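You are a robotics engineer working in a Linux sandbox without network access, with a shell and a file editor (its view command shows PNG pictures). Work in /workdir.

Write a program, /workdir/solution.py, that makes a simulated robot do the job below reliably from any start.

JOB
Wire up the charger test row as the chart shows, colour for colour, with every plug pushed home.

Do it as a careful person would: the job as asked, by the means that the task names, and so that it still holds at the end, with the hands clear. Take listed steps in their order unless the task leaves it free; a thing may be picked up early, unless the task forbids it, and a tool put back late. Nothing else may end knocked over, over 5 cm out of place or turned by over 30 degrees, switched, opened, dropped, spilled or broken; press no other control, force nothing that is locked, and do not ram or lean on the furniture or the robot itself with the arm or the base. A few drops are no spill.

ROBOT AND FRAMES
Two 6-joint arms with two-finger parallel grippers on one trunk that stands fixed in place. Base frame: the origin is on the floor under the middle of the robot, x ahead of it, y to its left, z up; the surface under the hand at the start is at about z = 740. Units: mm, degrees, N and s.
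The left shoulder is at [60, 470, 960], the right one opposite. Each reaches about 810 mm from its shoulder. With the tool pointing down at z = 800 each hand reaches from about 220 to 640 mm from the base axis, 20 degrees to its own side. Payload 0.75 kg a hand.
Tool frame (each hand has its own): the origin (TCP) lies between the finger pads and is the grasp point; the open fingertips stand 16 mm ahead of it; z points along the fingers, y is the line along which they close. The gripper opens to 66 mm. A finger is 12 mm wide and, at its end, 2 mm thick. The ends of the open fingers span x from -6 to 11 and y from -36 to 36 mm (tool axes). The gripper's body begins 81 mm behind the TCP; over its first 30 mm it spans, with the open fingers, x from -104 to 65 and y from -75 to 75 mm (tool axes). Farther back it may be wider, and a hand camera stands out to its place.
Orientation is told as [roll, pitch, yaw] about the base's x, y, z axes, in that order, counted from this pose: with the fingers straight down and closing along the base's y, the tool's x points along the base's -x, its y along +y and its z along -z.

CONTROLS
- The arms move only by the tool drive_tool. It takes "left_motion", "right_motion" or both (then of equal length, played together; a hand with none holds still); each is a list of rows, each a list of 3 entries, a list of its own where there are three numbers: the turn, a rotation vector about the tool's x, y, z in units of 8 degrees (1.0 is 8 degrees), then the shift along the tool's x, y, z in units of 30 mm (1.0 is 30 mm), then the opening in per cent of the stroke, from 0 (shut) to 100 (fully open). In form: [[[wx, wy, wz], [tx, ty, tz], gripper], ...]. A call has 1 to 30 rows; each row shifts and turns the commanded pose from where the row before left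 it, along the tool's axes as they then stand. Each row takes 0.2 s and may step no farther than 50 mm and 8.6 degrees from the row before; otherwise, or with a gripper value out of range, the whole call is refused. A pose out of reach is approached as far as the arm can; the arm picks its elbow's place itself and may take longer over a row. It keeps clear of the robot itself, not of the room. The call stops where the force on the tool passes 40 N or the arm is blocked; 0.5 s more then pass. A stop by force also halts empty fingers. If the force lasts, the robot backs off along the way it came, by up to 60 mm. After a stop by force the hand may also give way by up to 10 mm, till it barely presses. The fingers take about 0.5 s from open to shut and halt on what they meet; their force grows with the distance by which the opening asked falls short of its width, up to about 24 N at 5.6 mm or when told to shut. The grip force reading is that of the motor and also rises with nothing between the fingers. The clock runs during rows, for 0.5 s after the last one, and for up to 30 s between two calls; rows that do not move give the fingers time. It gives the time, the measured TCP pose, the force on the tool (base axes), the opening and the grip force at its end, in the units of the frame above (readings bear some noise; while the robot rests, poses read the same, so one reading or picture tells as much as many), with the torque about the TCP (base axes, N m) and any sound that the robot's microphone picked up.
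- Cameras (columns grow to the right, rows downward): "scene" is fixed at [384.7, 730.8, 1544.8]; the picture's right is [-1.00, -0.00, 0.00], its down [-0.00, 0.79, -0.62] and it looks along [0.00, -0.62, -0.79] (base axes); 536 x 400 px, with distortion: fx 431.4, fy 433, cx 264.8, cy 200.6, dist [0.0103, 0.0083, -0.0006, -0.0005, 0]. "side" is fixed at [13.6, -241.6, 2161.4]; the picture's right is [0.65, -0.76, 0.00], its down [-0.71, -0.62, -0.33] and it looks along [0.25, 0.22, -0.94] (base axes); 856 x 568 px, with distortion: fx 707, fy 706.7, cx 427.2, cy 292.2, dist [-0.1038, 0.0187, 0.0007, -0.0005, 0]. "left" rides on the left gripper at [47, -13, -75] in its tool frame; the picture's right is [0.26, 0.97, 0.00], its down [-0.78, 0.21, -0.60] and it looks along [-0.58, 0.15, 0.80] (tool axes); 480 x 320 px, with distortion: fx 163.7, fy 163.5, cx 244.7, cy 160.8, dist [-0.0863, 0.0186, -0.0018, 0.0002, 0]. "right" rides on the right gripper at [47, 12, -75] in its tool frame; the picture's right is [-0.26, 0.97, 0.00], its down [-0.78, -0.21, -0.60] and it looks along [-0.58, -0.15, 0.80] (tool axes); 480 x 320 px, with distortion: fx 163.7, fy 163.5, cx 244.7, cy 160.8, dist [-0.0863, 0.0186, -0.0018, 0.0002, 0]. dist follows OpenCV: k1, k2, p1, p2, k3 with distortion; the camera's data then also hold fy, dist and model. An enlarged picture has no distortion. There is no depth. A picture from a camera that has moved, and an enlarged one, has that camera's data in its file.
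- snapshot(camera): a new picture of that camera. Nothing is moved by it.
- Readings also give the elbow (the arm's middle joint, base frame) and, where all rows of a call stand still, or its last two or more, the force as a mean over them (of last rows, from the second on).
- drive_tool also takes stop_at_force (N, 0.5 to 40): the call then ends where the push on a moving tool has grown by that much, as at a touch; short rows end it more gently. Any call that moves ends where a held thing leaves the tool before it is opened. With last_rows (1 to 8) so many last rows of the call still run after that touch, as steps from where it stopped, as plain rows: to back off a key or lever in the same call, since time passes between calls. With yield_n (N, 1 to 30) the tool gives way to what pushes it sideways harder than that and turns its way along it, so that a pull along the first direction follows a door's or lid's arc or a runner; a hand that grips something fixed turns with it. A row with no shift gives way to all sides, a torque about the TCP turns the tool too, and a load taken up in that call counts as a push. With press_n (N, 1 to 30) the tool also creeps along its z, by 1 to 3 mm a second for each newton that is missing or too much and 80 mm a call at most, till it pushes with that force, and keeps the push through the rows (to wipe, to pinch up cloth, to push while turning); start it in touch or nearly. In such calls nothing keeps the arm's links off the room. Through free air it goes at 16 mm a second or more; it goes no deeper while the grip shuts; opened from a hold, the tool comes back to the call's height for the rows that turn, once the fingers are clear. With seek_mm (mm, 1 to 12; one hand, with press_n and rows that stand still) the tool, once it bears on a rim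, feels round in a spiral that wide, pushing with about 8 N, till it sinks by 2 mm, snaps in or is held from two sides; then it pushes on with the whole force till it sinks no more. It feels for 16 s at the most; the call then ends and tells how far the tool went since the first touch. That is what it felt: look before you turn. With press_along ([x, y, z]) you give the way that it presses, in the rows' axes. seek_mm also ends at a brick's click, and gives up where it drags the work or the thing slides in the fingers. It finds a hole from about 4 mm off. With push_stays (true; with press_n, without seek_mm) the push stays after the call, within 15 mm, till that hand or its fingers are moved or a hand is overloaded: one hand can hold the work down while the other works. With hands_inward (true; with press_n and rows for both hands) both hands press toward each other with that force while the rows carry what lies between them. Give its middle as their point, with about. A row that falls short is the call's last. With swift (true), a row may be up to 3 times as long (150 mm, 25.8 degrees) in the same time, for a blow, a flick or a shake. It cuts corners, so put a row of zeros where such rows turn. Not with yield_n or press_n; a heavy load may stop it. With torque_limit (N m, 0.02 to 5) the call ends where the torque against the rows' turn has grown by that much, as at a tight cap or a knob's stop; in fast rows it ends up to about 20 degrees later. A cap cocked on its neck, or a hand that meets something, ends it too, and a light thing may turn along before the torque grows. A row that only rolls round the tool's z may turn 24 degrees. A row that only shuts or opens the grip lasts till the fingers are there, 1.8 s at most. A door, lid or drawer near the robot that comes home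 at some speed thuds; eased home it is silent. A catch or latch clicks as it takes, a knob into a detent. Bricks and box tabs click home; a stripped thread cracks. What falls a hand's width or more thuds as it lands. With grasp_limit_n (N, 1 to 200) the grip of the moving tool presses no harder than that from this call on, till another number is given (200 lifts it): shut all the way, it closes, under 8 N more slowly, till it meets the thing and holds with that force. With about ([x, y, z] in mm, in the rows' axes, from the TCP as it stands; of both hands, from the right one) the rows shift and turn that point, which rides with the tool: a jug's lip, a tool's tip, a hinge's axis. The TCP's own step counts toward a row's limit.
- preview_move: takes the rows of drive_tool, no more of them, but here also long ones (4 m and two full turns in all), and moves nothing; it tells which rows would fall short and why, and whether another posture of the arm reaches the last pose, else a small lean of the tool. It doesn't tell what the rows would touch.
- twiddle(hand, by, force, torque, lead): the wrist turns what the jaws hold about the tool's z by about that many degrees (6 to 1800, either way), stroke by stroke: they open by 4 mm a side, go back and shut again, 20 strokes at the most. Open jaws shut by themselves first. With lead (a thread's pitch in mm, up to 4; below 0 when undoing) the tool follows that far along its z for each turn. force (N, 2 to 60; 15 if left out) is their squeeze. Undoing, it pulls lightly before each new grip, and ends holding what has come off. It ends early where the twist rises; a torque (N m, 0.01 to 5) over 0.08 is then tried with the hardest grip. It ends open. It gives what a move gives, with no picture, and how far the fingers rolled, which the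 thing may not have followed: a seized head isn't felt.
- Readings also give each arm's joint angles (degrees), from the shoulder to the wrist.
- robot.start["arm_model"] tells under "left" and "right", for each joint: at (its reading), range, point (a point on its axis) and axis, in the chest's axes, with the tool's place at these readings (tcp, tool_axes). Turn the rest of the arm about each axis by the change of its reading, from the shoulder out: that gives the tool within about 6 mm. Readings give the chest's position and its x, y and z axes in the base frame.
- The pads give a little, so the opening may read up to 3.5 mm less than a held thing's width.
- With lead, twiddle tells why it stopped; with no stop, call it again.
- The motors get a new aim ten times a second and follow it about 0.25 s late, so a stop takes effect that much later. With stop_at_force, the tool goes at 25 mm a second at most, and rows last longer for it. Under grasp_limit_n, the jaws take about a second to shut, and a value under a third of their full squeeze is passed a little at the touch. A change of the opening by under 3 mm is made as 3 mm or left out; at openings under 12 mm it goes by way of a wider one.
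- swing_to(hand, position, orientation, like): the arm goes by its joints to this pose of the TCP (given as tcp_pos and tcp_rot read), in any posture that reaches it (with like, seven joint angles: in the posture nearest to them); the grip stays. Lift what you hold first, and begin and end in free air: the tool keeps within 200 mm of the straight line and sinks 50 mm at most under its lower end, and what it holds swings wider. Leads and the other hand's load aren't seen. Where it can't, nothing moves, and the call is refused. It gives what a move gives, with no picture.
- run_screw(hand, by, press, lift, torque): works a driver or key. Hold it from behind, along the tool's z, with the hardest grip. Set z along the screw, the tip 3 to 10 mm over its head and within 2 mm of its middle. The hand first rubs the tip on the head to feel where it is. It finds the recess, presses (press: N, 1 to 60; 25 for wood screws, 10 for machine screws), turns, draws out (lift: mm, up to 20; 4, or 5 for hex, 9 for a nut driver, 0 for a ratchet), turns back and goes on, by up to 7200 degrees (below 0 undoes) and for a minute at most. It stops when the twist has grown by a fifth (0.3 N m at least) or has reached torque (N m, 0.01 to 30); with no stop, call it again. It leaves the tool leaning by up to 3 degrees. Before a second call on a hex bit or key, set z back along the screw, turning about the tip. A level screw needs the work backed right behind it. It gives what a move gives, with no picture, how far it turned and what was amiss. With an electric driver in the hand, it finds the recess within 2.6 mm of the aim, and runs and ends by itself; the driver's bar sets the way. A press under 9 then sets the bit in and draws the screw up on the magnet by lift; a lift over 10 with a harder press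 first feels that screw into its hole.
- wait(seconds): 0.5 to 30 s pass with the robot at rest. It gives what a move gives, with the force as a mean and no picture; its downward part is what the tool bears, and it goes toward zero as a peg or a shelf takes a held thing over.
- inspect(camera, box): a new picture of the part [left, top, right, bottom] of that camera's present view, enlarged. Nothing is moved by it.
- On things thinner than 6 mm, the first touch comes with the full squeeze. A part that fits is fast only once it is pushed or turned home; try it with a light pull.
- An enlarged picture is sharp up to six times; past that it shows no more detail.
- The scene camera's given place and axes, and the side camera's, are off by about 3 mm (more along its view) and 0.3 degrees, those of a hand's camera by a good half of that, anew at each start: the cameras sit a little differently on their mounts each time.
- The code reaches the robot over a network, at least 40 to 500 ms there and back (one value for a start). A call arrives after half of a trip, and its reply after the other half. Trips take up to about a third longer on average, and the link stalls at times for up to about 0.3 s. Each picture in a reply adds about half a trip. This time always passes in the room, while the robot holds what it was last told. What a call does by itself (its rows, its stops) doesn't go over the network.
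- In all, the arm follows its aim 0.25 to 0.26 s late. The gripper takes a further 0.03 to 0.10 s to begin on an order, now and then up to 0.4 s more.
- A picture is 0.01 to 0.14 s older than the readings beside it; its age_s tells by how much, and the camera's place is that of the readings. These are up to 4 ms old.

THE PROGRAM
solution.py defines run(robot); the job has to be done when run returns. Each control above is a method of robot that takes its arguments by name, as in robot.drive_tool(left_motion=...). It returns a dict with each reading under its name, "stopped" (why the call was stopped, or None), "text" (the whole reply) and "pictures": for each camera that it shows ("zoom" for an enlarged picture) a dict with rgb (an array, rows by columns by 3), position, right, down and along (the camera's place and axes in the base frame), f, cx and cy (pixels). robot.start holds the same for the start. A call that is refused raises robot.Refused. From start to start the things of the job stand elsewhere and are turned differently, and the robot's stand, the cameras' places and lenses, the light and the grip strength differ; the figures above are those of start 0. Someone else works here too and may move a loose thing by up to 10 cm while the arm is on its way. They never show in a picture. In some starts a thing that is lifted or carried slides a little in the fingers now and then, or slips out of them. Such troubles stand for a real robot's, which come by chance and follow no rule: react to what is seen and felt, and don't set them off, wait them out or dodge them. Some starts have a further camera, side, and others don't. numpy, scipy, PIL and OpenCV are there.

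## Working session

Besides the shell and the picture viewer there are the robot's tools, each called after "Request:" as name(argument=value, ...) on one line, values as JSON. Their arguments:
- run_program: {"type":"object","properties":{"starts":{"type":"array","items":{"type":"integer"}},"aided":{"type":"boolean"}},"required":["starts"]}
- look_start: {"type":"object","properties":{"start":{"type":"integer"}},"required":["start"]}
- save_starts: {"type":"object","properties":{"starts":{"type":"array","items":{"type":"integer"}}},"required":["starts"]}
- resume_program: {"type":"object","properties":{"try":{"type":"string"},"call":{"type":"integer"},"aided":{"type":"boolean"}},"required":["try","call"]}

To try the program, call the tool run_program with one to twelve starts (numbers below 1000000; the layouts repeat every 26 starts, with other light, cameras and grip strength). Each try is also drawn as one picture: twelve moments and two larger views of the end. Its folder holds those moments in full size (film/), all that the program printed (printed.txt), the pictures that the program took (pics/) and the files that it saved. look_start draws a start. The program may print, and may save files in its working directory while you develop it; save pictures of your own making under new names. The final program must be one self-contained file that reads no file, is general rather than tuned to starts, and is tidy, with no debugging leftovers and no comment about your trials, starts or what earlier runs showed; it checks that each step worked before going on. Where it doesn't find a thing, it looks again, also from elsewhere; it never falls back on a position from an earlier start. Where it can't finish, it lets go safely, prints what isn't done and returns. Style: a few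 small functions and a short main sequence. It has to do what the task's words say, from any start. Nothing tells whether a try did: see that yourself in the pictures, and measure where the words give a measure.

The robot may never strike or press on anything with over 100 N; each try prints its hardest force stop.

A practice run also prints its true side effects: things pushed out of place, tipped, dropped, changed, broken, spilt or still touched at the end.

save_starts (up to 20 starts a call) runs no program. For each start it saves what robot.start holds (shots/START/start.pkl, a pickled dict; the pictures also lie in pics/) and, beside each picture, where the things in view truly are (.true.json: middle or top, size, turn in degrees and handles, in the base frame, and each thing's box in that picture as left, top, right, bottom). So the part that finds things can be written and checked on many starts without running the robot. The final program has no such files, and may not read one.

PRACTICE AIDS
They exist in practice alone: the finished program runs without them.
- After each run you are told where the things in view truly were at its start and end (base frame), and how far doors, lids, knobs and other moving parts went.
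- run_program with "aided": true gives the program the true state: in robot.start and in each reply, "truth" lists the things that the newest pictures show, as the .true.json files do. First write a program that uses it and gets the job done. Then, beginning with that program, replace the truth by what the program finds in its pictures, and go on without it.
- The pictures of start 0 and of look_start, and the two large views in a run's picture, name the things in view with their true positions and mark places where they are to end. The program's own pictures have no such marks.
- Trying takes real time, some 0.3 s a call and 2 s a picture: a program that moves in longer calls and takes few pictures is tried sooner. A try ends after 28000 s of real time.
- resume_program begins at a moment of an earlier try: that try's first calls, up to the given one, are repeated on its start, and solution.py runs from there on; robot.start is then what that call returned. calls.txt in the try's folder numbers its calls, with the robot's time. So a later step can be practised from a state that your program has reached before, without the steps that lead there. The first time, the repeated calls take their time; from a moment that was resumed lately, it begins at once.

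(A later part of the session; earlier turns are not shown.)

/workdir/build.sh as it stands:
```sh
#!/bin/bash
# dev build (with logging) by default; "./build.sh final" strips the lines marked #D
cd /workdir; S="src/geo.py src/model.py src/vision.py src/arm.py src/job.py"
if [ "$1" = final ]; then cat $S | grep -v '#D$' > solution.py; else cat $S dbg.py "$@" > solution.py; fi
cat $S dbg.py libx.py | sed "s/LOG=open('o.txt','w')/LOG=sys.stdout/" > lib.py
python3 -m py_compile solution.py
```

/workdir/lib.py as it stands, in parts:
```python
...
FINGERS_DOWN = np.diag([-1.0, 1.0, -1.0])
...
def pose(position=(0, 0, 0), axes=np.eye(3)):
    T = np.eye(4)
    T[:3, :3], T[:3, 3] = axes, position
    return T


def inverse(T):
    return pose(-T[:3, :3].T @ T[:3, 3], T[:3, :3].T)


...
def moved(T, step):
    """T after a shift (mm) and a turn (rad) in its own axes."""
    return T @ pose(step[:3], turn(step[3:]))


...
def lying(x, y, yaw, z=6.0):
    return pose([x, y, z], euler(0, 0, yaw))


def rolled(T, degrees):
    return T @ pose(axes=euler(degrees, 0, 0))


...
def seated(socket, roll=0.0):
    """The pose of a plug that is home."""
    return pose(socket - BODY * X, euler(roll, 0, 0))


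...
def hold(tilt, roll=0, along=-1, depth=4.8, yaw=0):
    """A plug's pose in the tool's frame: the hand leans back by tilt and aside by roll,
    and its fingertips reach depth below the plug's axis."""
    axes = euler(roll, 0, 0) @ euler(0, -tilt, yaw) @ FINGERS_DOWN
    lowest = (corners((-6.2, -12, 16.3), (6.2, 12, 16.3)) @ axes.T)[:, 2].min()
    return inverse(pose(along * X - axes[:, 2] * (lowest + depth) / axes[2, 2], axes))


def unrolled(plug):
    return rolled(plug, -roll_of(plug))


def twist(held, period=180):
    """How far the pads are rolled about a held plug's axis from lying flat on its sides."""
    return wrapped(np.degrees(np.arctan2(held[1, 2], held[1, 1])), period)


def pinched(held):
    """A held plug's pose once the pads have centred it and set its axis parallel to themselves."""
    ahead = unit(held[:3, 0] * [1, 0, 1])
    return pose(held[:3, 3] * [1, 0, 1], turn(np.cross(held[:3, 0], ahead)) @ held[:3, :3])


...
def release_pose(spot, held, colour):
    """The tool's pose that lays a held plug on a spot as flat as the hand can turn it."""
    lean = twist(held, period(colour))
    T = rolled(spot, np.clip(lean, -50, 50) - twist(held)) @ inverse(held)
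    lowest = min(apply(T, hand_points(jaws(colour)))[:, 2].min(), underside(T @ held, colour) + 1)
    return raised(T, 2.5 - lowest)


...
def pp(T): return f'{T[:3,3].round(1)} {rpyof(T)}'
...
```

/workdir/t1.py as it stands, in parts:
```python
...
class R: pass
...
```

```bash
cd /workdir && sed -n 1,420p src/job.py
```

```text
# ---------------------------------------------------------------- planning

MOST_TRIES = 16                                     # for one socket
Way = namedtuple('Way', 'cost kind arm tilt held')  # held is the pose of what is taken in the tool's frame
NO_WAY = Way(np.inf, None, None, None, None)


def cheapest(ways):
    return min([NO_WAY, *ways], key=lambda way: way.cost)


def jaws(colour):
    """The opening with which the fingers come down around a plug."""
    return 2 * half_size(colour)[1] + 11


@lru_cache(None)
def hold(tilt, roll=0, along=-1, depth=4.8, yaw=0):
    """A plug's pose in the tool's frame: the hand leans back by tilt and aside by roll,
    and its fingertips reach depth below the plug's axis."""
    axes = euler(roll, 0, 0) @ euler(0, -tilt, yaw) @ FINGERS_DOWN
    lowest = (corners((-6.2, -12, 16.3), (6.2, 12, 16.3)) @ axes.T)[:, 2].min()
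    return inverse(pose(along * X - axes[:, 2] * (lowest + depth) / axes[2, 2], axes))


def unrolled(plug):
    return rolled(plug, -roll_of(plug))


def twist(held, period=180):
    """How far the pads are rolled about a held plug's axis from lying flat on its sides."""
    return wrapped(np.degrees(np.arctan2(held[1, 2], held[1, 1])), period)


def pinched(held):
    """A held plug's pose once the pads have centred it and set its axis parallel to themselves."""
    ahead = unit(held[:3, 0] * [1, 0, 1])
    return pose(held[:3, 3] * [1, 0, 1], turn(np.cross(held[:3, 0], ahead)) @ held[:3, :3])


class Cell:
    """The robot and what is known of its workplace."""

    def __init__(self, robot, row):
        self.calibration = Calibration(row)
        self.arms = [Arm(robot, side, self.calibration) for side in ('left', 'right')]
        self.bench = Bench(row)
        self.wired = set()
        self.tries = Counter()
        self.active = self.lead = None

    @property
    def row(self):
        return self.arms[0].errors[0]

    @property
    def obstacles(self):
        return BOXES + [(socket - np.array([42, 9, 7]), socket + np.array([0, 9, 7])) for socket in self.wired]

    def open_sockets(self, colour):
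        return [socket for socket in CHART[colour] if socket not in self.wired]

    def slack(self, colour, points):
        """How much of a lead is left over when it runs from its wired end to points."""
        ends = [np.linalg.norm(points[..., :2] - (end - 45 * X)[:2], axis=-1) for end in set(CHART[colour]) & self.wired]
        return lead_length(colour) - 45 - ends[0] if ends else np.full(points.shape[:-1], 1000.0)

    def room(self, T, opening):
        """The gap between the fixed things and the hand at a pose or on its way down to it."""
        points = apply(T, hand_points(opening))
        low = points[points[:, 2] < 100]
        near = low[low[:, 0] > -60]
        return min(apply(self.row, low)[:, 0].min(initial=np.inf) - STAND[1][0],
                   points[hand_points(opening)[:, 2] < -10, 2].min() - 4,
                   *(gap_to(near, *box) for box in self.obstacles))

    def effort(self, arm, T, opening, margin=4.0):
        """The cost of bringing a hand down to a pose: infinite if it can't get there."""
        cost = arm.strain(T) + 0.3 * arm.strain(raised(T, 70))
        room = self.room(T, opening) if cost < np.inf else 0
        return cost + max(0, margin + 4 - room) / 6 if room > margin else np.inf

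    def park(self, arm):
        side = 1 if arm.side == 'left' else -1
        arm.travel(arm.posture(inverse(self.row) @ pose([330, side * 440, BENCH_HEIGHT + 240], FINGERS_DOWN)))

    def use(self, arm):
        """Give one arm the room over the bench."""
        if self.active not in (None, arm):
            self.park(self.active)
        self.active = arm
        return arm

    def note(self, view):
        self.bench.paint(view, self.row, self.obstacles)


def best_roll(cell, arm, held, colour, socket):
    """Cost and roll of the easiest way to push a held plug into its socket."""
    width, upright = 2 * half_size(colour)[1], -twist(held)
    return min((cell.effort(arm, seated(socket, roll) @ inverse(held), width + 4, margin=0.5) + abs(roll - upright) / 30, roll)
               for roll in ([0] if colour in USB else upright + np.array([0, -12, 12, -24, 24])))


def insertions(cell, colour, socket):
    """The hands and holds with which a socket can be served, if not far worse than the best."""
    ways = [Way(best_roll(cell, arm, hold(tilt), colour, socket)[0] + abs(tilt - 33) / 25, 'insert', arm, tilt, hold(tilt))
            for arm in cell.arms for tilt in range(20, 51, 5)]
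    return [way for way in ways if way.cost < cheapest(ways).cost + 1.2]


def direct_way(cell, colour, plug, ways):
    """The easiest of these ways for a plug as it lies. A rolled one is taken high up, with the hand rolled half as far."""
    roll, options = roll_of(plug), []
    for way, lean in product(ways, {0, int(np.clip(roll / 2, -24, 24)) * (abs(roll) > 8)} if abs(roll) < 62 else ()):
        held = hold(way.tilt, lean, depth=2.5 + abs(lean) / 5) if abs(roll) > 8 else way.held
        effort = cell.effort(way.arm, unrolled(plug) @ inverse(held), jaws(colour))
        if effort < 2.5 and abs(roll - lean) < 40:
            options.append(way._replace(cost=way.cost + 0.5 * effort + abs(roll - lean) / 20, held=held))
    return cheapest(options)


def staging_way(cell, colour, plug):
    """The easiest grasp of any kind. Among other leads the fingertips stay above their cords."""
    along = min((-1, -7, 6), key=lambda along: cell.bench.clutter(colour, plug, along) + abs(along + 1) / 150)
    depth = 2.0 if cell.bench.clutter(colour, plug, along) > 0.03 else 4.8
    ways, best = [], wrapped(roll_of(plug), 90) / 2
    for arm, tilt, roll, yaw in product(cell.arms, (5, 20, 35), (0, -12, 12, -22, 22), (0, 180)):
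        held = hold(tilt, roll, along, max(depth, min(5.5, abs(roll) / 4)), yaw)
        cost = cell.effort(arm, unrolled(plug) @ inverse(held), jaws(colour))
        ways.append(Way(cost + abs(roll - best) / 15 + yaw / 120 + abs(tilt - 20) / 60, 'stage', arm, tilt, held))
    return cheapest(ways)


def plan(cell, colour, plug, socket):
    way = NO_WAY
    if cell.bench.clutter(colour, plug) < 0.04 + 0.015 * cell.tries[socket] and cell.tries[socket] % 4 != 3:
        way = direct_way(cell, colour, plug, insertions(cell, colour, socket))
    return way if way.kind else staging_way(cell, colour, plug)


def tugging_way(cell, colour, point):
    """A way to pinch a lead's cord near a point, and the piece of cord that it is for."""
    ends = set(CHART[colour]) & cell.wired
    pieces = [(distance(piece[:3, 3], point) / 40 + 15 * cell.bench.clutter(colour, piece), piece)
              for piece in cell.bench.cord_pieces(colour) if all(distance(piece[:3, 3], end) > 110 for end in ends)]
    best = NO_WAY, None
    for cost, piece in sorted(pieces, key=lambda option: option[0]):
        for arm, tilt, roll, yaw in product(cell.arms, (2, 12), (0, -14, 14), (0, 180)) if cost < best[0].cost else ():
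            held = hold(tilt, roll, 0, CORD, yaw)
            total = cost + cell.effort(arm, piece @ inverse(held), 20) + abs(roll) / 10 + tilt / 30
            if total < best[0].cost:
                best = Way(total, 'tug', arm, tilt, held), piece
    return best


def tug_shift(cell, way, colour, piece, end):
    """The level shift of a pinched piece of cord that best draws the lead's end out to the open middle of the bench."""
    start, options = piece[:3, 3], [(np.inf, np.zeros(3))]
    trail, middle = distance(start, end), np.array([-160, np.mean(CHART[colour], axis=0)[1], 0])
    for length, angle in product((50, 90, 130), range(0, 360, 20)):
        shift = length * euler(0, 0, angle) @ X
        drawn = start + shift - unit(start + shift - end) * min(trail, distance(start + shift, end))
        if start[0] + shift[0] < -70 and cell.slack(colour, start + shift) > trail:
            effort = cell.effort(way.arm, pose(shift + 10 * Z) @ piece @ inverse(way.held), 20)
            options.append((np.linalg.norm((drawn - middle) * [1, 0.3, 0]) - 0.2 * distance(drawn, end) + 10 * effort, shift))
    return min(options, key=lambda option: option[0])[1]


def release_pose(spot, held, colour):
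    """The tool's pose that lays a held plug on a spot as flat as the hand can turn it."""
    lean = twist(held, period(colour))
    T = rolled(spot, np.clip(lean, -50, 50) - twist(held)) @ inverse(held)
    lowest = min(apply(T, hand_points(jaws(colour)))[:, 2].min(), underside(T @ held, colour) + 1)
    return raised(T, 2.5 - lowest)


def staging_spot(cell, arm, held, colour, plug, socket):
    """A free place within the lead's reach from which the plug can go straight to its socket."""
    places = np.array(list(product(range(-240, -90, 20), range(-440, 441, 20), range(-90, 91, 30))), float)
    crowd = cell.bench.shares(cell.bench.foreign(colour), places, np.linspace(-24, 28, 14), np.linspace(-30, 30, 16))
    costs = (25 * crowd + np.linalg.norm(places[:, :2] - plug[:2, 3], axis=1) / 200
             + np.linalg.norm(places[:, :2] - socket[:2], axis=1) / 300
             + abs(wrapped(places[:, 2] - heading(plug))) / 120 + abs(places[:, 2]) / 200
             + 100 * (cell.slack(colour, places) < 60) + np.random.default_rng(cell.tries[socket]).random(len(places)) / 4)
    ways = insertions(cell, colour, socket)
    for x, y, yaw in places[np.argsort(costs)[:1500]]:
        spot = lying(x, y, yaw)
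        if cell.effort(arm, release_pose(spot, held, colour), jaws(colour), margin=6) < 2 and all(
                direct_way(cell, colour, lying(x, y, yaw + off), ways).cost < cheapest(ways).cost + 1.2 for off in (-20, 20)):
            return spot
    return lying(np.clip(plug[0, 3], -220, -120), plug[1, 3], heading(plug))


def next_job(cell):
    """The colour, socket and plug (None if it is not on the map) to go on with. A begun lead is finished first,
    else the one nearest to the row goes next, and no plug is shut in under another's socket."""
    loose = {colour: cell.bench.plugs(colour)[:len(cell.open_sockets(colour))] for colour in LEADS if cell.open_sockets(colour)}
    options = []
    for colour, plugs in loose.items():
        sockets = cell.open_sockets(colour)
        choices = [(2.0, socket, None) for socket in sockets if not plugs]
        for plug in plugs:
            is_left = plug[1, 3] > np.mean([other[1, 3] for other in plugs]) if len(plugs) > 1 else plug[1, 0] > 0
            socket = sockets[0 if is_left else -1]
            by_stand = (cell.row @ plug)[0, 3] < STAND[1][0] + 40
            choices.append((10 * cell.bench.clutter(colour, plug) - plug[0, 3] / 60 + 1.5 * by_stand, socket, plug))
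        for cost, socket, plug in choices:
            cost += 5 * any(other[0, 3] > -70 and abs(other[1, 3] - socket[1]) < 90
                            for name in loose if name != colour for other in loose[name])
            cost += 2 * len(sockets) - 3 * (colour == cell.lead) + 1.5 * max(0, cell.tries[socket] - 4)
            options += [(cost, colour, socket, plug)] * (cell.tries[socket] < MOST_TRIES)
    return min(options, key=lambda option: option[0])[1:] if options else None


# ---------------------------------------------------------------- looking

def locate_row(robot):
    """The row's pose in the base frame, from the fixed camera that shows it best."""
    found = []
    for camera in ('scene', 'side'):
        if camera in robot.start['pictures'] and not any(score > 1.0 for score, _ in found):
            height, width = robot.start['pictures'][camera]['rgb'].shape[:2]
            found.append(find_row(View(robot.inspect(camera=camera, box=[0, 0, width, height])['pictures']['zoom'])))
    log('row', [(f[0], pp(f[1])) for f in found])  #D
    return max(found, key=lambda match: match[0])[1]


def calibrate(cell):
    """Show each hand's camera the row from several sides."""
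    for arm in cell.arms:
        cell.park(arm)
    for arm, side in zip(cell.arms, (1, -1)):
        sound = 0
        for x, y, tilt, yaw in ((-110, 280, 5, 0), (-110, 170, 30, -20), (-120, 330, 25, -60), (-130, 220, 20, 50),
                                (-150, 250, 15, 20), (-140, 360, 10, -30), (-160, 140, 25, 0)):
            q = arm.solve(pose([x, side * y, 125], euler(0, -tilt, side * yaw) @ FINGERS_DOWN))
            if sound < 4 and q is not None:
                cell.use(arm).travel(q)
                view = arm.look(balance=True)
                fit = cell.calibration.update(arm, view, span=(7, 3, 2, 2)[sound])
                sound += fit is not None
                log('cal', arm.side, fit and (fit.found, round(fit.share, 2)), arm.errors[1], pp(cell.row))  #D


def overlook(cell, point, zoom, height=290):
    """Look at a point from above, with the hand that gets there more easily, and note what lies there."""
    views = []
    for arm, tilt, aside in product(cell.arms, (5, -10, 20, -25), (0, 0.3, -0.2)):
        sight = np.array([-np.tan(np.radians(tilt + 7)), aside if arm.side == 'left' else -aside, 1])
        camera, axes = point + height * sight, euler(0, -tilt, 0) @ FINGERS_DOWN
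        T = pose(camera - axes @ arm.camera[:3, 3], axes)
        blocked = hidden(point[None] - 12 * X, unit(sight)[None], cell.row, BOXES)[0] or camera[0] > -10
        views.append((arm.strain(T) + 5 * blocked + 3 * abs(aside) + abs(tilt - 5) / 30 + 0.5 * (arm is not cell.active), arm, T))
    _, arm, T = min(views, key=lambda view: view[0])
    cell.bench.stale[cell.bench.within(point, 30)] = False
    cell.use(arm).grip = 66.0
    arm.travel(arm.posture(T))
    view = arm.look(point, zoom, balance=True)
    cell.calibration.update(arm, view)
    cell.note(view)
    rec_view(arm, view, ('survey', point)); log('  look', point, arm.side); show(view, 'survey', row=True)  #D
    return view


def survey(cell, colour=None):
    """Look over the bench: all of it, or until a plug of this colour turns up."""
    while not (colour and cell.bench.plugs(colour)):
        point = cell.bench.stalest(colour)
        if point is None:
            break
        overlook(cell, point, 1.7)


def sight_plug(view, colour, guesses, reach):
    """A lying plug's pose as its outline in a view gives it, or None."""
    guesses = [(inverse(view.pose) @ plug, handicap) for plug, handicap in guesses]
    fit = fit_plug(view, colour, guesses, spread([reach, reach, 2], np.array([2.2, 1.8, 2.2]) * reach), reach)
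    seen = view.pose @ fit.pose
    log('  sight', colour, pp(seen), fit.found, round(fit.share, 2), 'merit', round(fit.merit, 1), 'under', round(underside(seen, colour), 1))  #D
    show(view, 'sight_' + colour, plug=(colour, fit.pose))  #D
    if fit.merit < 10 or fit.share < 0.55:
        return None
    sight = view.pose[:3, 3] - seen[:3, 3]
    seen = pose(sight / sight[2] * max(0, -underside(seen, colour))) @ seen
    return rolled(unrolled(seen), wrapped(roll_of(seen), period(colour)))


def look_closely(cell, way, target, opening):
    """A picture of a place from where the hand will come down on it."""
    arm = cell.use(way.arm)
    arm.grip = opening
    arm.travel(arm.shifted(arm.posture(target @ inverse(way.held)), 75 * Z))
    view = arm.look(target[:3, 3], 2.2, balance=True)
    cell.note(view)
    rec_view(arm, view, ('close', target))  #D
    return view


def examine(cell, way, colour, plug):
    """Look again at a plug that is on the map. Gives its pose, or None if there is none."""
    view = look_closely(cell, way, plug, jaws(colour)) if way.kind else overlook(cell, plug[:3, 3], 3.0)
    near = [other for other in cell.bench.plugs(colour) if distance(other[:3, 3], plug[:3, 3]) < 25]
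    seen = sight_plug(view, colour, resting_poses(near[0] if near else plug, colour, view.pose[:3, 3]), 4)
    if near and seen is None:
        cell.bench.mistaken.append((colour, near[0][:3, 3]))
    return seen


def sight_held(arm, colour, held, slack):
    """A picture of the plug in the fingers, and its pose there: None if it is not as it should be."""
    view = arm.look((arm.tool @ held)[:3, 3] + 8 * X, 4)
    rec_view(arm, view, ('held', colour, held, slack))  #D
    held, guesses = pinched(held), []
    for roll, pitch in product({0, round(twist(held, 90))}, (0, -9, 9, -18, 18)):
        guess = rolled(pose(held[:3, 3], euler(0, pitch, 0) @ held[:3, :3]), roll)
        width = 4 + 2 * (half_size(colour) - 2) @ abs(guess[1, :3])
        guesses.append((inverse(arm.camera) @ guess, abs(pitch) / 8 + abs(width - 1 - arm.opening)))
    fit = fit_plug(view, colour, guesses, spread([slack, 1.5, slack], [2 * slack, 2 * slack, 1]), slack)
    view.hide(apply(fit.pose, corners(-half_size(colour), half_size(colour))), 2)
    log('  held', colour, pp(arm.camera @ fit.pose), fit.found, round(fit.share, 2), 'merit', round(fit.merit, 1), 'open', arm.opening, 'moved', between(held, arm.camera @ fit.pose) * [1, 1, 1, 57, 57, 57])  #D
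    view.plug = (colour, fit.pose)  #D
    return view, arm.camera @ fit.pose if fit.found >= 8 and fit.share > 0.45 else None


def gaps_at(cell, sockets):
    """How far the plugs in neighbouring sockets stand out: infinite where there is none."""
    view = overlook(cell, np.mean(sockets, axis=0) - 22 * X, 2.2, height=200)
    rec_view(cell.active, view, ('check', sockets))  #D
    gaps = []
    for socket in sockets:
        colour = next(colour for colour in LEADS if socket in CHART[colour])
        guesses = [(inverse(view.pose) @ pose(-out * X) @ seated(socket, roll), 0)
                   for out, roll in product((0, 5), (0,) if colour in USB else (0, -30, 30))]
        fit = fit_plug(view, colour, guesses, spread([3, 1, 1], [8, 1.5, 1.5]), 3)
        gaps.append(-BODY - (view.pose @ fit.pose)[0, 3] if fit.found > 12 and fit.share > 0.4 else np.inf)
        log('CHECK', colour, socket, fit.found, round(fit.share, 2), (view.pose @ fit.pose)[:3, 3] - seated(socket)[:3, 3])  #D
    return gaps


# ---------------------------------------------------------------- handling

def lower(glide, give=1.2):
    """Bring a gliding hand down onto its target or onto what is in the way. Gives how far above the target it ends."""
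    free = None
    for _ in range(10):
        error = glide.error
        if error[2] < give and np.hypot(*error[:2]) < 1.5:
            break
        glide.step(-error * [1, 1, min(1, max(3, 0.55 * error[2]) / max(error[2], 1e-6))], gain=0.5)
        log('    l', glide.error, glide.push, glide.arm.force)  #D
        if free is None or glide.error[2] < error[2] - 1.5:
            free = glide.lead, glide.push[2]
        elif glide.push[2] < free[1] - 3.5 or glide.arm.force[2] > 28:
            glide.lead = free[0]
            glide.step(np.zeros(3))
            break
    log('  lowered', glide.error, glide.push)  #D
    return glide.error[2]


def lift(arm, held, colour):
    """Lift a gripped plug. Gives its pose in the tool's frame, and whether that is sure."""
    arm.shift(25 * Z, 55 * Z - 20 * (arm.tool @ held)[:3, 0])
    if arm.opening < 7:
        raise Setback('the fingers are empty')
    view, seen = sight_held(arm, colour, held, 2.5)
    show(view, 'lifted_' + colour, plug=view.plug)  #D
    if seen is None or abs(arm.opening + 1 - 4 - 2 * (half_size(colour) - 2) @ abs(seen[1, :3])) > 1.8:
        return pinched(held), False
    sighted = inverse(arm.camera) @ seen
    arm.calibration.centre(arm, sighted[:3, 3])
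    seen = arm.camera @ sighted
    return rolled(seen, twist(seen) - twist(seen, period(colour))), True


def pick(cell, way, colour, plug):
    """Come down around a plug, take it and lift it."""
    arm = cell.use(way.arm)
    arm.grip = jaws(colour)
    glide = Glide(arm, 10 * Z, unrolled(plug) @ inverse(way.held), 24 * Z)
    seen = sight_plug(arm.look(plug[:3, 3], 3.5), colour, [(plug, 0)], 3)
    if seen is None:
        raise Setback('the plug is not where it was')
    glide.head_for(unrolled(seen) @ inverse(way.held))
    if lower(glide) > 6:
        raise Setback('something is under the fingers')
    arm.set_grip(0)
    cell.bench.disturb(colour, plug[:3, 3])
    return lift(arm, inverse(arm.tool) @ seen, colour)


def is_askew(held, wanted):
    step = between(wanted, held)
    return abs(twist(held)) > 7 or abs(np.degrees(step[4])) > 12 or step[2] < -2.8


def settle(arm, held, wanted, colour, spot):
    """Press a plug that is askew in the fingers flat on the bench under a light grip, and take it firmly again."""
    log('  settle', pp(spot), 'twist', twist(held))  #D
    goal = spot @ inverse(wanted)
    glide = Glide(arm, 10 * Z, raised(goal, max(0, -underside(goal @ held, colour))), 12 * Z)
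    lower(glide)
    arm.set_grip(0, force=4)
    glide.head_for(goal)
    for force in (4, 7, 10, 13):
        glide.press(-force * Z)
        if glide.error[2] < 0:
            break
    arm.set_grip(0)
    tool = arm.tool
    return lift(arm, inverse(tool) @ lying(*(tool @ held)[:2, 3], heading(spot)), colour)


def let_go(arm, opening):
    """Take the strain off the hand, open it and lift it away."""
    arm.drive([arm.read], pace=10)
    arm.set_grip(min(66, opening))
```

```bash
cd /workdir && sed -n '421,$p' src/job.py; cat dbg.py
```

```text
    back = -20 * arm.tool[:3, 2]
    arm.shift(back, back + 45 * Z)


def lay_down(cell, arm, held, colour, spot):
    log('  lay down', pp(spot), 'twist', twist(held))  #D
    lower(Glide(arm, held[:3, 3], release_pose(spot, held, colour), 14 * Z), give=1.5)
    let_go(arm, jaws(colour))
    view = arm.look(spot[:3, 3], 1.6, balance=True)
    cell.note(view)
    show(view, 'laid_' + colour)  #D


def tug(cell, colour, end, point):
    """Draw a lead's end out to the open middle of the bench by its cord, taking that near a point."""
    way, piece = tugging_way(cell, colour, point)
    if way.kind:
        look_closely(cell, way, piece, 20)
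        way, piece = tugging_way(cell, colour, piece[:3, 3])
    if not way.kind:
        raise Setback('no piece of the cord can be reached')
    arm, shift = cell.use(way.arm), tug_shift(cell, way, colour, piece, end)
    log('  tug', colour, pp(piece), way.arm.side, way.cost, 'by', shift)  #D
    arm.grip = 20.0
    lower(Glide(arm, 10 * Z, raised(piece, -2.5) @ inverse(way.held), 24 * Z), give=0)
    arm.set_grip(0)
    log('  opening', arm.opening); show(arm.look(piece[:3, 3], 3), 'pinch')  #D
    cell.bench.disturb(colour, end)
    arm.shift(25 * Z, shift + 25 * Z, shift + 12 * Z)
    let_go(arm, 20)
    overlook(cell, (end + shift) * [1, 1, 0], 1.7)


def feed(glide, roll, advance, gain=0.4):
    """One step toward the socket, on a ramp from below that keeps the socket in the camera's sight."""
    error = glide.error
    error = error + euler(roll, 0, 0) @ Z * np.interp(error[0] + advance, (-16, -5), (5, 0))
    glide.step(np.r_[advance, -error[1:]], gain)
    log('    g', glide.error, glide.push, glide.arm.force, glide.arm.sounds)  #D


def line_up(arm, held, colour, socket, roll, offset):
    """Bring the tip up to the socket, going by a picture of both. Gives the glide and the hold."""
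    goal, lean = pose(socket + offset - TIP * X, euler(roll, 0, 0)), roll + twist(held)
    glide = Glide(arm, apply(held, TIP * X), goal @ inverse(held), euler(lean, 0, 0) @ [-28, 0, -5])
    for _ in range(12):
        feed(glide, lean, 3, gain=0.7)
        if glide.error[0] > -17:
            break
    view, seen = sight_held(arm, colour, held, 1.5)
    if seen is None:
        show(view, 'badheld_' + colour, plug=view.plug)  #D
        raise Setback('the plug has shifted in the fingers')
    fit = fit_edges(view, partial(row_outline, around=socket, radius=9), view.pose, spread(1.2, 0.05), (15, 10, 6, 3, 3), 0.2)
    shift = (fit.pose @ inverse(view.pose)) if fit.found >= 7 else np.eye(4)
    log('  socket', fit.found, round(fit.share, 2), apply(shift, socket) - socket)  #D
    view.pose = fit.pose; show(view, 'socket_' + colour, row=True, plug=view.plug)  #D
    glide.point, glide.target = apply(seen, TIP * X), apply(inverse(shift), socket + offset)
    return glide, seen


def enter(glide, lean):
    """Feed the tip in until it meets resistance. True if that is inside the socket."""
    for _ in range(20):
        depth, off = glide.error[0], np.linalg.norm(glide.error[1:])
        if depth > -1.5 or depth > -3 and off < 0.5:
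            break
        feed(glide, lean, 2.2 if depth < -7 else 1.2 if depth < -3 else 0.4)
    free = glide.lead
    for _ in range(7):
        feed(glide, lean, 1.5)
        if glide.error[0] > 2.5:
            break
    glide.lead = free
    if glide.error[0] > -3:
        glide.press(6 * X)
    log('  entered', glide.error)  #D
    return glide.error[0] > 2.5


def press_home(glide):
    """Push straight on, ever harder. True once the plug is heard to snap in."""
    for force in (12, 16, 20, 24, 28, 32):
        if 'snap' in glide.arm.sounds or not 2 < glide.error[0] < 18:
            break
        try:
            glide.press(force * X, pace=45 if glide.arm.reply['stopped'] else 10)
        except Setback:
            continue
    return 'snap' in glide.arm.sounds


def insert(cell, arm, held, colour, socket):
    """Carry a held plug to its socket and push it home."""
    cost, roll = best_roll(cell, arm, held, colour, socket)
    log('  insert cost', cost, 'roll', roll)  #D
    if cost == np.inf:
        raise Setback('no way to the socket with this hold')
    arm.travel(arm.above(arm.posture(pose(socket - (TIP + 28) * X, euler(roll, 0, 0)) @ inverse(held))), pace=25)
    fit = cell.calibration.update(arm, arm.look())
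    log('  cal', fit and (fit.found, round(fit.share, 2)), arm.joints)  #D
    arm.sounds, offsets = '', [0 * Z, Z, -Z, Y, -Y]
    for _ in range(6):
        glide, seen = line_up(arm, held, colour, socket, roll, offsets[0])
        askew, held = np.degrees(np.linalg.norm(between(held, seen)[3:])), seen
        if askew < 5:
            if enter(glide, roll + twist(held)) and press_home(glide):
                cell.wired.add(socket)
                log('HOME', colour, socket)  #D
                return let_go(arm, jaws(colour) - 2)
            offsets = offsets[1:] + offsets[:1]
        arm.drive([arm.read], pace=10)
        arm.shift(-(12 + max(0, glide.error[0])) * X, pace=4)
    raise Setback('the plug does not go in')


def prepare_spot(cell, way, colour, plug, socket):
    """Look afresh at where the plug is likely to be laid down."""
    for _ in range(3):
        spot = staging_spot(cell, way.arm, way.held, colour, plug, socket)
        if cell.bench.stale[cell.bench.within(spot[:3, 3], 35)].mean() < 0.2:
            break
        overlook(cell, spot[:3, 3], 1.7)


def work_on(cell, colour, socket, plug):
    """Bring a plug one step nearer to being home in its socket."""
    log('JOB', colour, socket, plug is not None and pp(plug), 'try', cell.tries[socket], 't', max(a.reply['time'] for a in cell.arms), 'call', REC['n'])  #D
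    cell.lead = colour
    if plug is None:
        survey(cell, colour)
        if not cell.bench.plugs(colour):
            cell.tries[socket] += 1
            showmap(cell)  #D
            tug(cell, colour, *[cell.bench.lost_end(colour)] * 2)
        return
    plug = examine(cell, plan(cell, colour, plug, socket), colour, plug)
    if plug is None:
        return
    way = plan(cell, colour, plug, socket)
    log('  plan', way.kind, way.arm and way.arm.side, round(way.cost, 2), way.kind and (way.tilt, round(twist(way.held))), 'lies', rpyof(plug)[:2], 'clutter', round(cell.bench.clutter(colour, plug), 3))  #D
    cell.tries[socket] += 1
    if not way.kind:
        return tug(cell, colour, plug[:3, 3], apply(plug, -50 * X))
    if way.kind == 'stage':
        prepare_spot(cell, way, colour, plug, socket)
    held, sure = pick(cell, way, colour, plug)
    try:
        if way.kind == 'insert' and (not sure or is_askew(held, hold(way.tilt))):
            held, sure = settle(way.arm, held, hold(way.tilt), colour, lying(*plug[:2, 3], heading(plug)))
        if way.kind == 'insert' and sure:
            return insert(cell, way.arm, held, colour, socket)
    except Setback as why:
        log('  SETBACK', why)  #D
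        if socket in cell.wired or way.arm.opening < 7:
            raise
    lay_down(cell, way.arm, held, colour, staging_spot(cell, way.arm, held, colour, plug, socket))


def wire_up(cell):
    for _ in range(150):
        job = next_job(cell)
        if job is None:
            break
        try:
            work_on(cell, *job)
        except Setback as why:
            log('  SETBACK outer', why)  #D
            let_go(cell.active, cell.active.opening + 10)
        rec_save()  #D


def check_row(cell):
    for y in (*STATIONS, SUPPLY, METER):
        gaps_at(cell, [socket for ends in CHART.values() for socket in ends if abs(socket[1] - y) < 70])


def run(robot):
    record(robot)  #D
    cell = Cell(robot, locate_row(robot))
    calibrate(cell)
    survey(cell)
    showmap(cell)  #D
    wire_up(cell)
    check_row(cell)
    for arm in cell.arms:
        cell.park(arm)
    log('END', len(cell.wired), {c: cell.open_sockets(c) for c in LEADS if cell.open_sockets(c)}, 'real', time.time() - T0)  #D
    final_pictures(robot, cell); rec_save()  #D


import pickle, time, sys
np.set_printoptions(precision=2, suppress=True, linewidth=200)
LOG=open('o.txt','w'); NPIC=[0]; T0=time.time()
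def log(*a): print(*a,file=LOG,flush=True)
def rpyof(T): return Rotation.from_matrix(T[:3,:3]).as_euler('xyz',degrees=True).round(1)
def pp(T): return f'{T[:3,3].round(1)} {rpyof(T)}'
def brief(a): return [l for l in a.reply['text'].split('\n') if not l.startswith(('left','right','chest','time'))]
def overlay(view,items,k=1):
    im=np.clip(view.rgb[:,:,::-1],0,255).astype(np.uint8).copy()
    im=cv2.resize(im,None,fx=k,fy=k,interpolation=cv2.INTER_CUBIC)
    cs,_=cv2.findContours(cv2.resize((view.clear>0).astype(np.uint8),None,fx=k,fy=k,interpolation=0),cv2.RETR_LIST,cv2.CHAIN_APPROX_NONE); cv2.drawContours(im,cs,-1,(255,255,0),1)
    for eye,outline,col in items:
        local,uv,*_=lay_out(view,eye,outline)
        for u,z in zip(uv,local[:,2]):
            if z>20 and abs(u).max()<3000: cv2.circle(im,tuple(np.round((u+.5)*k-.5).astype(int)),1,col,-1)
    return im
def show(view,name,row=False,plug=None):
    it=[(view.pose,row_outline,(0,255,0))] if row else []
    if plug: it.append((inverse(plug[1]),partial(plug_outline,colour=plug[0]),(255,0,255)))
    NPIC[0]+=1; cv2.imwrite(f'd{NPIC[0]:03d}_{name}.jpg',overlay(view,it)); log(f'    [d{NPIC[0]:03d}]')
def mapimage(b):
    pal=np.array([TONES[c][::-1] for c in LEADS]+[TONES['wood'][::-1]*0.7],np.uint8); im=pal[b.cells.astype(int)].copy(); im[b.stale&(b.cells==BARE)]=(70,95,105); im[~b.open]=(40,60,70)
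    for c in LEADS:
        for p in b.plugs(c):
            u=[tuple(int(v) for v in ((b.CORNER-q)[1::-1]/b.CELL)) for q in (p[:3,3],apply(p,35*X))]; cv2.arrowedLine(im,*u,(255,0,255),1,tipLength=0.3)
    return im
def showmap(cell):
    NPIC[0]+=1; cv2.imwrite(f'd{NPIC[0]:03d}_map.png',mapimage(cell.bench)); log(f'    [d{NPIC[0]:03d}] map',{c:len(cell.bench.plugs(c)) for c in LEADS})
def final_pictures(robot,cell):
    showmap(cell)
    for c in ('side','scene'):
        p=robot.start['pictures'].get(c)
        if p is None: continue
        V=View(p); u=V.pixels(apply(inverse(V.told)@cell.row,corners((-200,-400,0),(20,400,70)))); s=np.array(p['rgb'].shape[1::-1])
        box=np.r_[np.clip(u.min(0),0,s),np.clip(u.max(0),0,s)]
        cv2.imwrite(f'end_{c}.jpg',robot.inspect(camera=c,box=[int(x) for x in box])['pictures']['zoom']['rgb'][:,:,::-1])


REC={'views':[], 'drives':[], 'n':0}
def record(robot):
    for name in ('drive_tool','inspect','snapshot','wait','preview_move','swing_to'):
        def wrap(f):
            def g(*a,**k):
                REC['n']+=1
                return f(*a,**k)
            return g
        try: setattr(robot,name,wrap(getattr(robot,name)))
        except Exception as e: log('norec',name,e)
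def rec_view(arm,view,tag):
    REC['views'].append(dict(n=REC['n'],side=arm.side,pose=view.pose,gains=view.gains,opening=arm.opening,camera=arm.camera,row=arm.errors[0],tag=tag,tool=arm.tool))
def rec_drive(arm):
    r=arm.reply; s=arm.side
    REC['drives'].append((s,arm.chain.solve(arm.aim),arm.joints,r[s+'_ft_force'],r[s+'_moment'],r['time'],arm.opening))
def rec_save():
    pickle.dump(REC,open('rec.pkl','wb'))
```

```bash
cd /workdir && cat t1.py libx.py && ./build.sh && ls runs | tail -5 && ls shots | head -40
```

```text
from lib import *
class R: pass
r=R(); r.start=pickle.load(open('shots/11/start.pkl','rb'))
Vs=load_views('runs/015_start37'); cell=Cell(r,Vs[0].rec['row'])
for V in Vs: cell.note(V)
t=time.time(); j=next_job(cell); print(j[:2],time.time()-t)
for c in LEADS:
    for p in cell.bench.plugs(c):
        t=time.time(); w=plan(cell,c,p,CHART[c][0 if p[1,0]>0 else 1]); t1=time.time(); w2,pc=tugging_way(cell,c,apply(p,-45*X)); print(c,pp(p),w.kind,round(w.cost,1),round(cell.bench.clutter(c,p),2),'tug',pp(pc),round(w2.cost,1),round(t1-t,2),round(time.time()-t1,2))
print(cell.bench.stalest(),cell.bench.stalest('blue'),cell.bench.lost_end('blue'))
def undist(p):
    K=np.array([[p['f'],0,p['cx']],[0,p.get('fy',p['f']),p['cy']],[0,0,1]]); K2=K.copy(); K2[1,1]=p['f']
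    q=dict(p); q['rgb']=cv2.undistort(p['rgb'],K,np.array(p['dist'],float),None,K2); return q
import json
def true_row(s):
    r=pickle.load(open('/workdir/rows.pkl','rb'))[s]; return pose(np.mean([k[1] for k in r],0),euler(0,0,np.mean([k[2] for k in r])))
def true_plugs(s):
    seen={}
    for c in ('side','scene','left','right'):
        T=json.load(open(f'/workdir/shots/{s}/pics/000_{c}.true.json')); T=T['things'] if isinstance(T,dict) else T
        for t in T:
            if t['name'].endswith('plug'): seen[(t['name'],tuple(t['centre']))]=t
    return list(seen.values())
def load_views(run):
    R=pickle.load(open(f'{run}/rec.pkl','rb')); out=[]
    import glob
    names=sorted(glob.glob(run+'/pics/*_zoom.png'),key=lambda f:int(f.split('/')[-1].split('_')[0]))
    calls=[int(l.split()[0]) for l in open(run+'/calls.txt') if l.strip().endswith('inspect')]
    for v in R['views']:
        f=names[calls.index(v['n'])]
        p=json.load(open(f[:-3]+'json')); p['rgb']=cv2.imread(f)[:,:,::-1]
        V=View(p,v['gains'],False); V.pose=v['pose']; V.rec=v
        for part in fingers(v['opening']): V.hide(apply(inverse(v['camera']),part),V.f/160)
        out.append(V)
    return out
015_start40
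015_start46
016_start0
016_start1
016_start2
0
1
10
11
12
13
14
15
16
17
18
19
2
20
21
22
23
24
25
3
4
5
6
7
8
9
```

```bash
cd /workdir && python3 t1.py && cat > t6.py <<'E'
from lib import *
# signs
for roll in (0,15,-15):
    h=hold(33,roll); print('hold roll',roll,'twist',round(twist(h),1), 'tool in plug',pp(inverse(h)))
h=hold(20,15,yaw=180); print('yaw180 twist',twist(h),pp(inverse(h)))
# plug rolled 40, hand rolled 20
plug=rolled(lying(-150,0,0,9),40); T=unrolled(plug)@inverse(hold(33,20)); held=inverse(T)@plug
print('twist',twist(held)); R=release_pose(lying(-150,0,0),held,'blue'); print('released plug',pp(R@held),'tool',pp(R@pose(axes=FINGERS_DOWN)))
plug=rolled(lying(-150,0,0,9),90); T=unrolled(plug)@inverse(hold(20,0)); held=inverse(T)@plug
print('twist',twist(held)); R=release_pose(lying(-150,0,0),held,'blue'); print('released plug',pp(R@held),'tool',pp(R@pose(axes=FINGERS_DOWN)))
plug=rolled(lying(-150,0,0,9),20); T=unrolled(plug)@inverse(hold(33,0)); held=inverse(T)@plug
up=-twist(held); print('upright',up,pp(seated(np.zeros(3),up)@inverse(held)@pose(axes=FINGERS_DOWN)))
print(pp(pinched(moved(hold(33),np.array([0,2,0,0,0,.1])))), pp(hold(33)))
s=rolled(held,twist(held)-twist(held,90)); print(twist(s))
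plug=rolled(lying(-150,0,0,9),80); T=unrolled(plug)@inverse(hold(33,0)); held=inverse(T)@plug
s=rolled(held,twist(held)-twist(held,90)); print(twist(held),twist(s))
s=rolled(held,round(twist(held,90))); print('hyp',twist(s))
E
python3 t6.py
```

```text
('orange', (0.0, -219.5, 33.9)) 0.09841322898864746
red [ -9.8 461.2   6. ] [ 0.  0. 80.] stage 0.2 0.0 tug [-14.2 417.8   2.2] [  0.   0. -90.] 0.2 0.08 0.06
red [-71.2 140.2   6. ] [   0.    0. -110.] insert 0.6 0.0 tug [-62.2 188.2   2.2] [ 0.  0. 78.] 0.7 0.03 0.05
yellow [-110.2 -392.2    6. ] [  0.   0. -80.] insert 1.0 0.0 tug [-117.8 -353.2    2.2] [  0.   0. -72.] 0.2 0.04 0.03
yellow [-150.8  -59.2    6. ] [ 0.  0. 90.] stage 0.0 0.17 tug [-144.8 -101.2    2.2] [  0.   0. -84.] 0.3 0.03 0.04
green [-192.8 -353.2    6. ] [  0.   0. -90.] insert 0.3 0.0 tug [-191.2 -320.2    2.2] [  0.   0. -84.] 0.4 0.04 0.06
green [-138.8  275.2    6. ] [ 0.  0. 90.] insert 0.1 0.0 tug [-141.8  228.8    2.2] [  0.   0. -90.] 0.2 0.03 0.06
green [-161.2  -53.2    6. ] [  0.   0. -70.] stage 0.0 0.29 tug [-171.8  -11.2    2.2] [  0.   0. -90.] 0.2 0.02 0.07
black [-128.2  148.2    6. ] [ 0.  0. 90.] insert 0.1 0.0 tug [-122.2   95.2    2.2] [  0.   0. -84.] 0.3 0.03 0.11
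black [-107.2 -247.8    6. ] [  0.   0. -80.] insert 0.1 0.03 tug [-111.8 -210.8    2.2] [  0.   0. -78.] 0.3 0.05 0.12
blue [-245.2  313.2    6. ] [ 0.  0. 90.] insert 0.5 0.0 tug [-245.2  270.8    2.2] [  0.   0. -90.] 0.2 0.02 0.05
blue [-259.8 -318.2    6. ] [  0.   0. -80.] None inf 0.0 tug [-254.2  -75.8    2.2] [ 0.  0. 72.] 6.4 0.03 0.16
white [-54.8 371.8   6. ] [ 0.  0. 90.] stage 0.8 0.0 tug [-54.8 326.2   2.2] [  0.   0. -90.] 1.2 0.04 0.05
white [-62.2  32.2   6. ] [  0.   0. -90.] stage 0.2 0.0 tug [-65.2  74.2   2.2] [  0.   0. -78.] 0.2 0.04 0.04
orange [-36.2 -65.8   6. ] [ 0.  0. 80.] stage 1.9 0.0 tug [ -56.2 -174.8    2.2] [ 0.  0. 84.] 2.0 0.04 0.08
orange [ -65.2 -391.2    6. ] [  0.   0. -90.] insert 0.8 0.0 tug [ -66.8 -336.8    2.2] [  0.   0. -90.] 0.3 0.01 0.03
[ 93.75 498.75   6.  ] [-276.75 -308.25    6.  ] [-264.75 -296.25    2.2 ]
hold roll 0 twist 0.0 tool in plug [-9.   0.  12.2] [180.  33. 180.]
hold roll 15 twist 15.0 tool in plug [-10.9  -4.   14.8] [162.3  31.7 170.5]
hold roll -15 twist -15.0 tool in plug [-10.9   4.   14.8] [-162.3   31.7 -170.5]
yaw180 twist 14.999999999999972 [ 4.7 -4.1 15.1] [-164.1   19.3    5.4]
twist -20.0
released plug [-150.     0.     9.1] [0. 0. 0.] tool [-161.6    5.6   24.4] [-23.5 -30.8  12.5]
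twist -90.0
released plug [-150.     0.    23.1] [40.  0.  0.] tool [-155.6    9.7   31.2] [-51.7 -12.7  15.6]
upright 20.0 [-22.    0.   12.2] [  0. -33.   0.]
[-0.8  0.  15.1] [-180.  -33.  180.] [-0.8  0.  15.1] [180. -33. 180.]
-20.0
-80.0 10.0
hyp -90.0
```

Request:
run_program(starts=[0,1,2])

```text
start 0: the program ran to its end; ended at 1996 s after 1446 calls; force stops 5, the hardest at 40 N; side effects: none; picture: runs/017_start0/film.png
truly, at the start (base frame, mm): red lead middle [474.0, 213.0, 743.0]; red plug middle [488.0, 375.0, 746.0], turned -5.0 degrees; red plug middle [459.0, 50.0, 746.0], turned 175.0 degrees; yellow lead middle [306.0, -99.0, 743.0]; yellow plug middle [274.0, 66.0, 746.0], turned 13.0 degrees; yellow plug middle [325.0, -266.0, 746.0], turned -176.0 degrees; green lead middle [345.0, -122.0, 742.0]; green plug middle [332.0, 194.0, 746.0], turned 2.0 degrees; green plug middle [358.0, -437.0, 746.0], turned -178.0 degrees; black lead middle [440.0, -62.0, 743.0]; black plug middle [418.0, 134.0, 746.0], turned 5.0 degrees; black plug middle [493.0, -252.0, 746.0], turned -157.0 degrees; blue lead middle [303.0, 128.0, 742.0]; blue plug middle [340.0, 442.0, 746.0], turned -7.0 degrees; blue plug middle [267.0, -185.0, 746.0], turned 173.0 degrees; white lead middle [355.0, 158.0, 744.0]
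truly, at the end (base frame, mm): red lead middle [462.0, 268.0, 760.0]; red plug middle [552.0, 319.0, 770.0], turned -96.0 degrees; red plug middle [539.0, 194.0, 775.0], turned -95.0 degrees; yellow lead middle [454.0, 90.0, 771.0]; yellow plug middle [535.0, 155.0, 774.0], turned 84.0 degrees; yellow plug middle [518.0, 3.0, 770.0], turned 84.0 degrees; green lead middle [383.0, -92.0, 751.0]; green plug middle [531.0, 114.0, 774.0], turned -94.0 degrees; green plug middle [486.0, -313.0, 770.0], turned -97.0 degrees; black lead middle [443.0, 17.0, 759.0]; black plug middle [523.0, 76.0, 774.0], turned -97.0 degrees; black plug middle [505.0, -123.0, 774.0], turned -97.0 degrees; blue lead middle [404.0, 65.0, 761.0]; blue plug middle [546.0, 265.0, 808.0], turned -96.0 degrees; blue plug middle [501.0, -163.0, 774.0], turned -97.0 degrees; white lead middle [356.0, -252.0, 753.0]

start 1: the program ran to its end; ended at 1954 s after 1376 calls; force stops 1, the hardest at 40 N; side effects: none; picture: runs/017_start1/film.png
truly, at the start (base frame, mm): red lead middle [395.0, 172.0, 743.0]; red plug middle [397.0, 336.0, 746.0], turned 3.0 degrees; red plug middle [384.0, 9.0, 746.0], turned 176.0 degrees; yellow lead middle [303.0, -255.0, 743.0]; yellow plug middle [324.0, -88.0, 746.0], turned -13.0 degrees; yellow plug middle [288.0, -423.0, 746.0], turned 174.0 degrees; green lead middle [268.0, -107.0, 742.0]; green plug middle [281.0, 208.0, 746.0], turned -2.0 degrees; green plug middle [256.0, -423.0, 746.0], turned 178.0 degrees; black lead middle [355.0, 34.0, 743.0]; black plug middle [361.0, 231.0, 747.0], turned 6.0 degrees; black plug middle [344.0, -164.0, 746.0], turned 179.0 degrees; blue lead middle [320.0, 33.0, 742.0];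 blue plug middle [318.0, 348.0, 746.0], turned 0.0 degrees; blue plug middle [323.0, -282.0, 746.0], turned -180.0 degrees; white lead middle [387.0, 244.0, 743.0]
truly, at the end (base frame, mm): red lead middle [414.0, 273.0, 756.0]; red plug middle [502.0, 319.0, 770.0], turned -96.0 degrees; red plug middle [489.0, 194.0, 774.0], turned -95.0 degrees; yellow lead middle [395.0, 87.0, 762.0]; yellow plug middle [485.0, 155.0, 774.0], turned -85.0 degrees; yellow plug middle [469.0, 4.0, 770.0], turned 84.0 degrees; green lead middle [338.0, -78.0, 756.0]; green plug middle [481.0, 115.0, 774.0], turned -95.0 degrees; green plug middle [436.0, -313.0, 770.0], turned -97.0 degrees; black lead middle [379.0, -39.0, 760.0]; black plug middle [477.0, 75.0, 774.0], turned -96.0 degrees; black plug middle [456.0, -124.0, 774.0], turned -95.0 degrees; blue lead middle [359.0, 43.0, 759.0]; blue plug middle [496.0, 265.0, 808.0], turned -95.0 degrees; blue plug middle [451.0, -164.0, 774.0], turned -96.0 degrees; white lead middle [381.0, -111.0, 764.0]

start 2: the program ran to its end; ended at 1758 s after 1012 calls; force stops 3, the hardest at 40 N; side effects: none; picture: runs/017_start2/film.png
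truly, at the start (base frame, mm): red lead middle [425.0, 189.0, 743.0]; red plug middle [472.0, 345.0, 746.0], turned -16.0 degrees; red plug middle [386.0, 31.0, 746.0], turned 169.0 degrees; yellow lead middle [260.0, -217.0, 743.0]; yellow plug middle [330.0, -64.0, 746.0], turned -25.0 degrees; yellow plug middle [190.0, -369.0, 746.0], turned 155.0 degrees; green lead middle [371.0, -4.0, 742.0]; green plug middle [419.0, 308.0, 746.0], turned -8.0 degrees; green plug middle [334.0, -318.0, 746.0], turned 172.0 degrees; black lead middle [347.0, -25.0, 743.0]; black plug middle [360.0, 173.0, 746.0], turned -4.0 degrees; black plug middle [334.0, -224.0, 746.0], turned 176.0 degrees; blue lead middle [247.0, 103.0, 742.0]; blue plug middle [282.0, 417.0, 746.0], turned -7.0 degrees; blue plug middle [212.0, -210.0, 746.0], turned 174.0 degrees; white lead middle [314.0, 165.0, 743.0]
truly, at the end (base frame, mm): red lead middle [463.0, 201.0, 770.0]; red plug middle [500.0, 315.0, 770.0], turned -85.0 degrees; red plug middle [488.0, 194.0, 774.0], turned -94.0 degrees; yellow lead middle [393.0, 87.0, 759.0]; yellow plug middle [485.0, 155.0, 774.0], turned -95.0 degrees; yellow plug middle [469.0, 3.0, 770.0], turned -96.0 degrees; green lead middle [344.0, -83.0, 750.0]; green plug middle [480.0, 119.0, 773.0], turned -106.0 degrees; green plug middle [436.0, -313.0, 770.0], turned -96.0 degrees; black lead middle [372.0, -15.0, 756.0]; black plug middle [477.0, 75.0, 774.0], turned -95.0 degrees; black plug middle [456.0, -123.0, 773.0], turned -96.0 degrees; blue lead middle [354.0, 64.0, 761.0]; blue plug middle [496.0, 266.0, 808.0], turned -96.0 degrees; blue plug middle [452.0, -164.0, 774.0], turned -96.0 degrees; white lead middle [375.0, -115.0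, 769.0]
```

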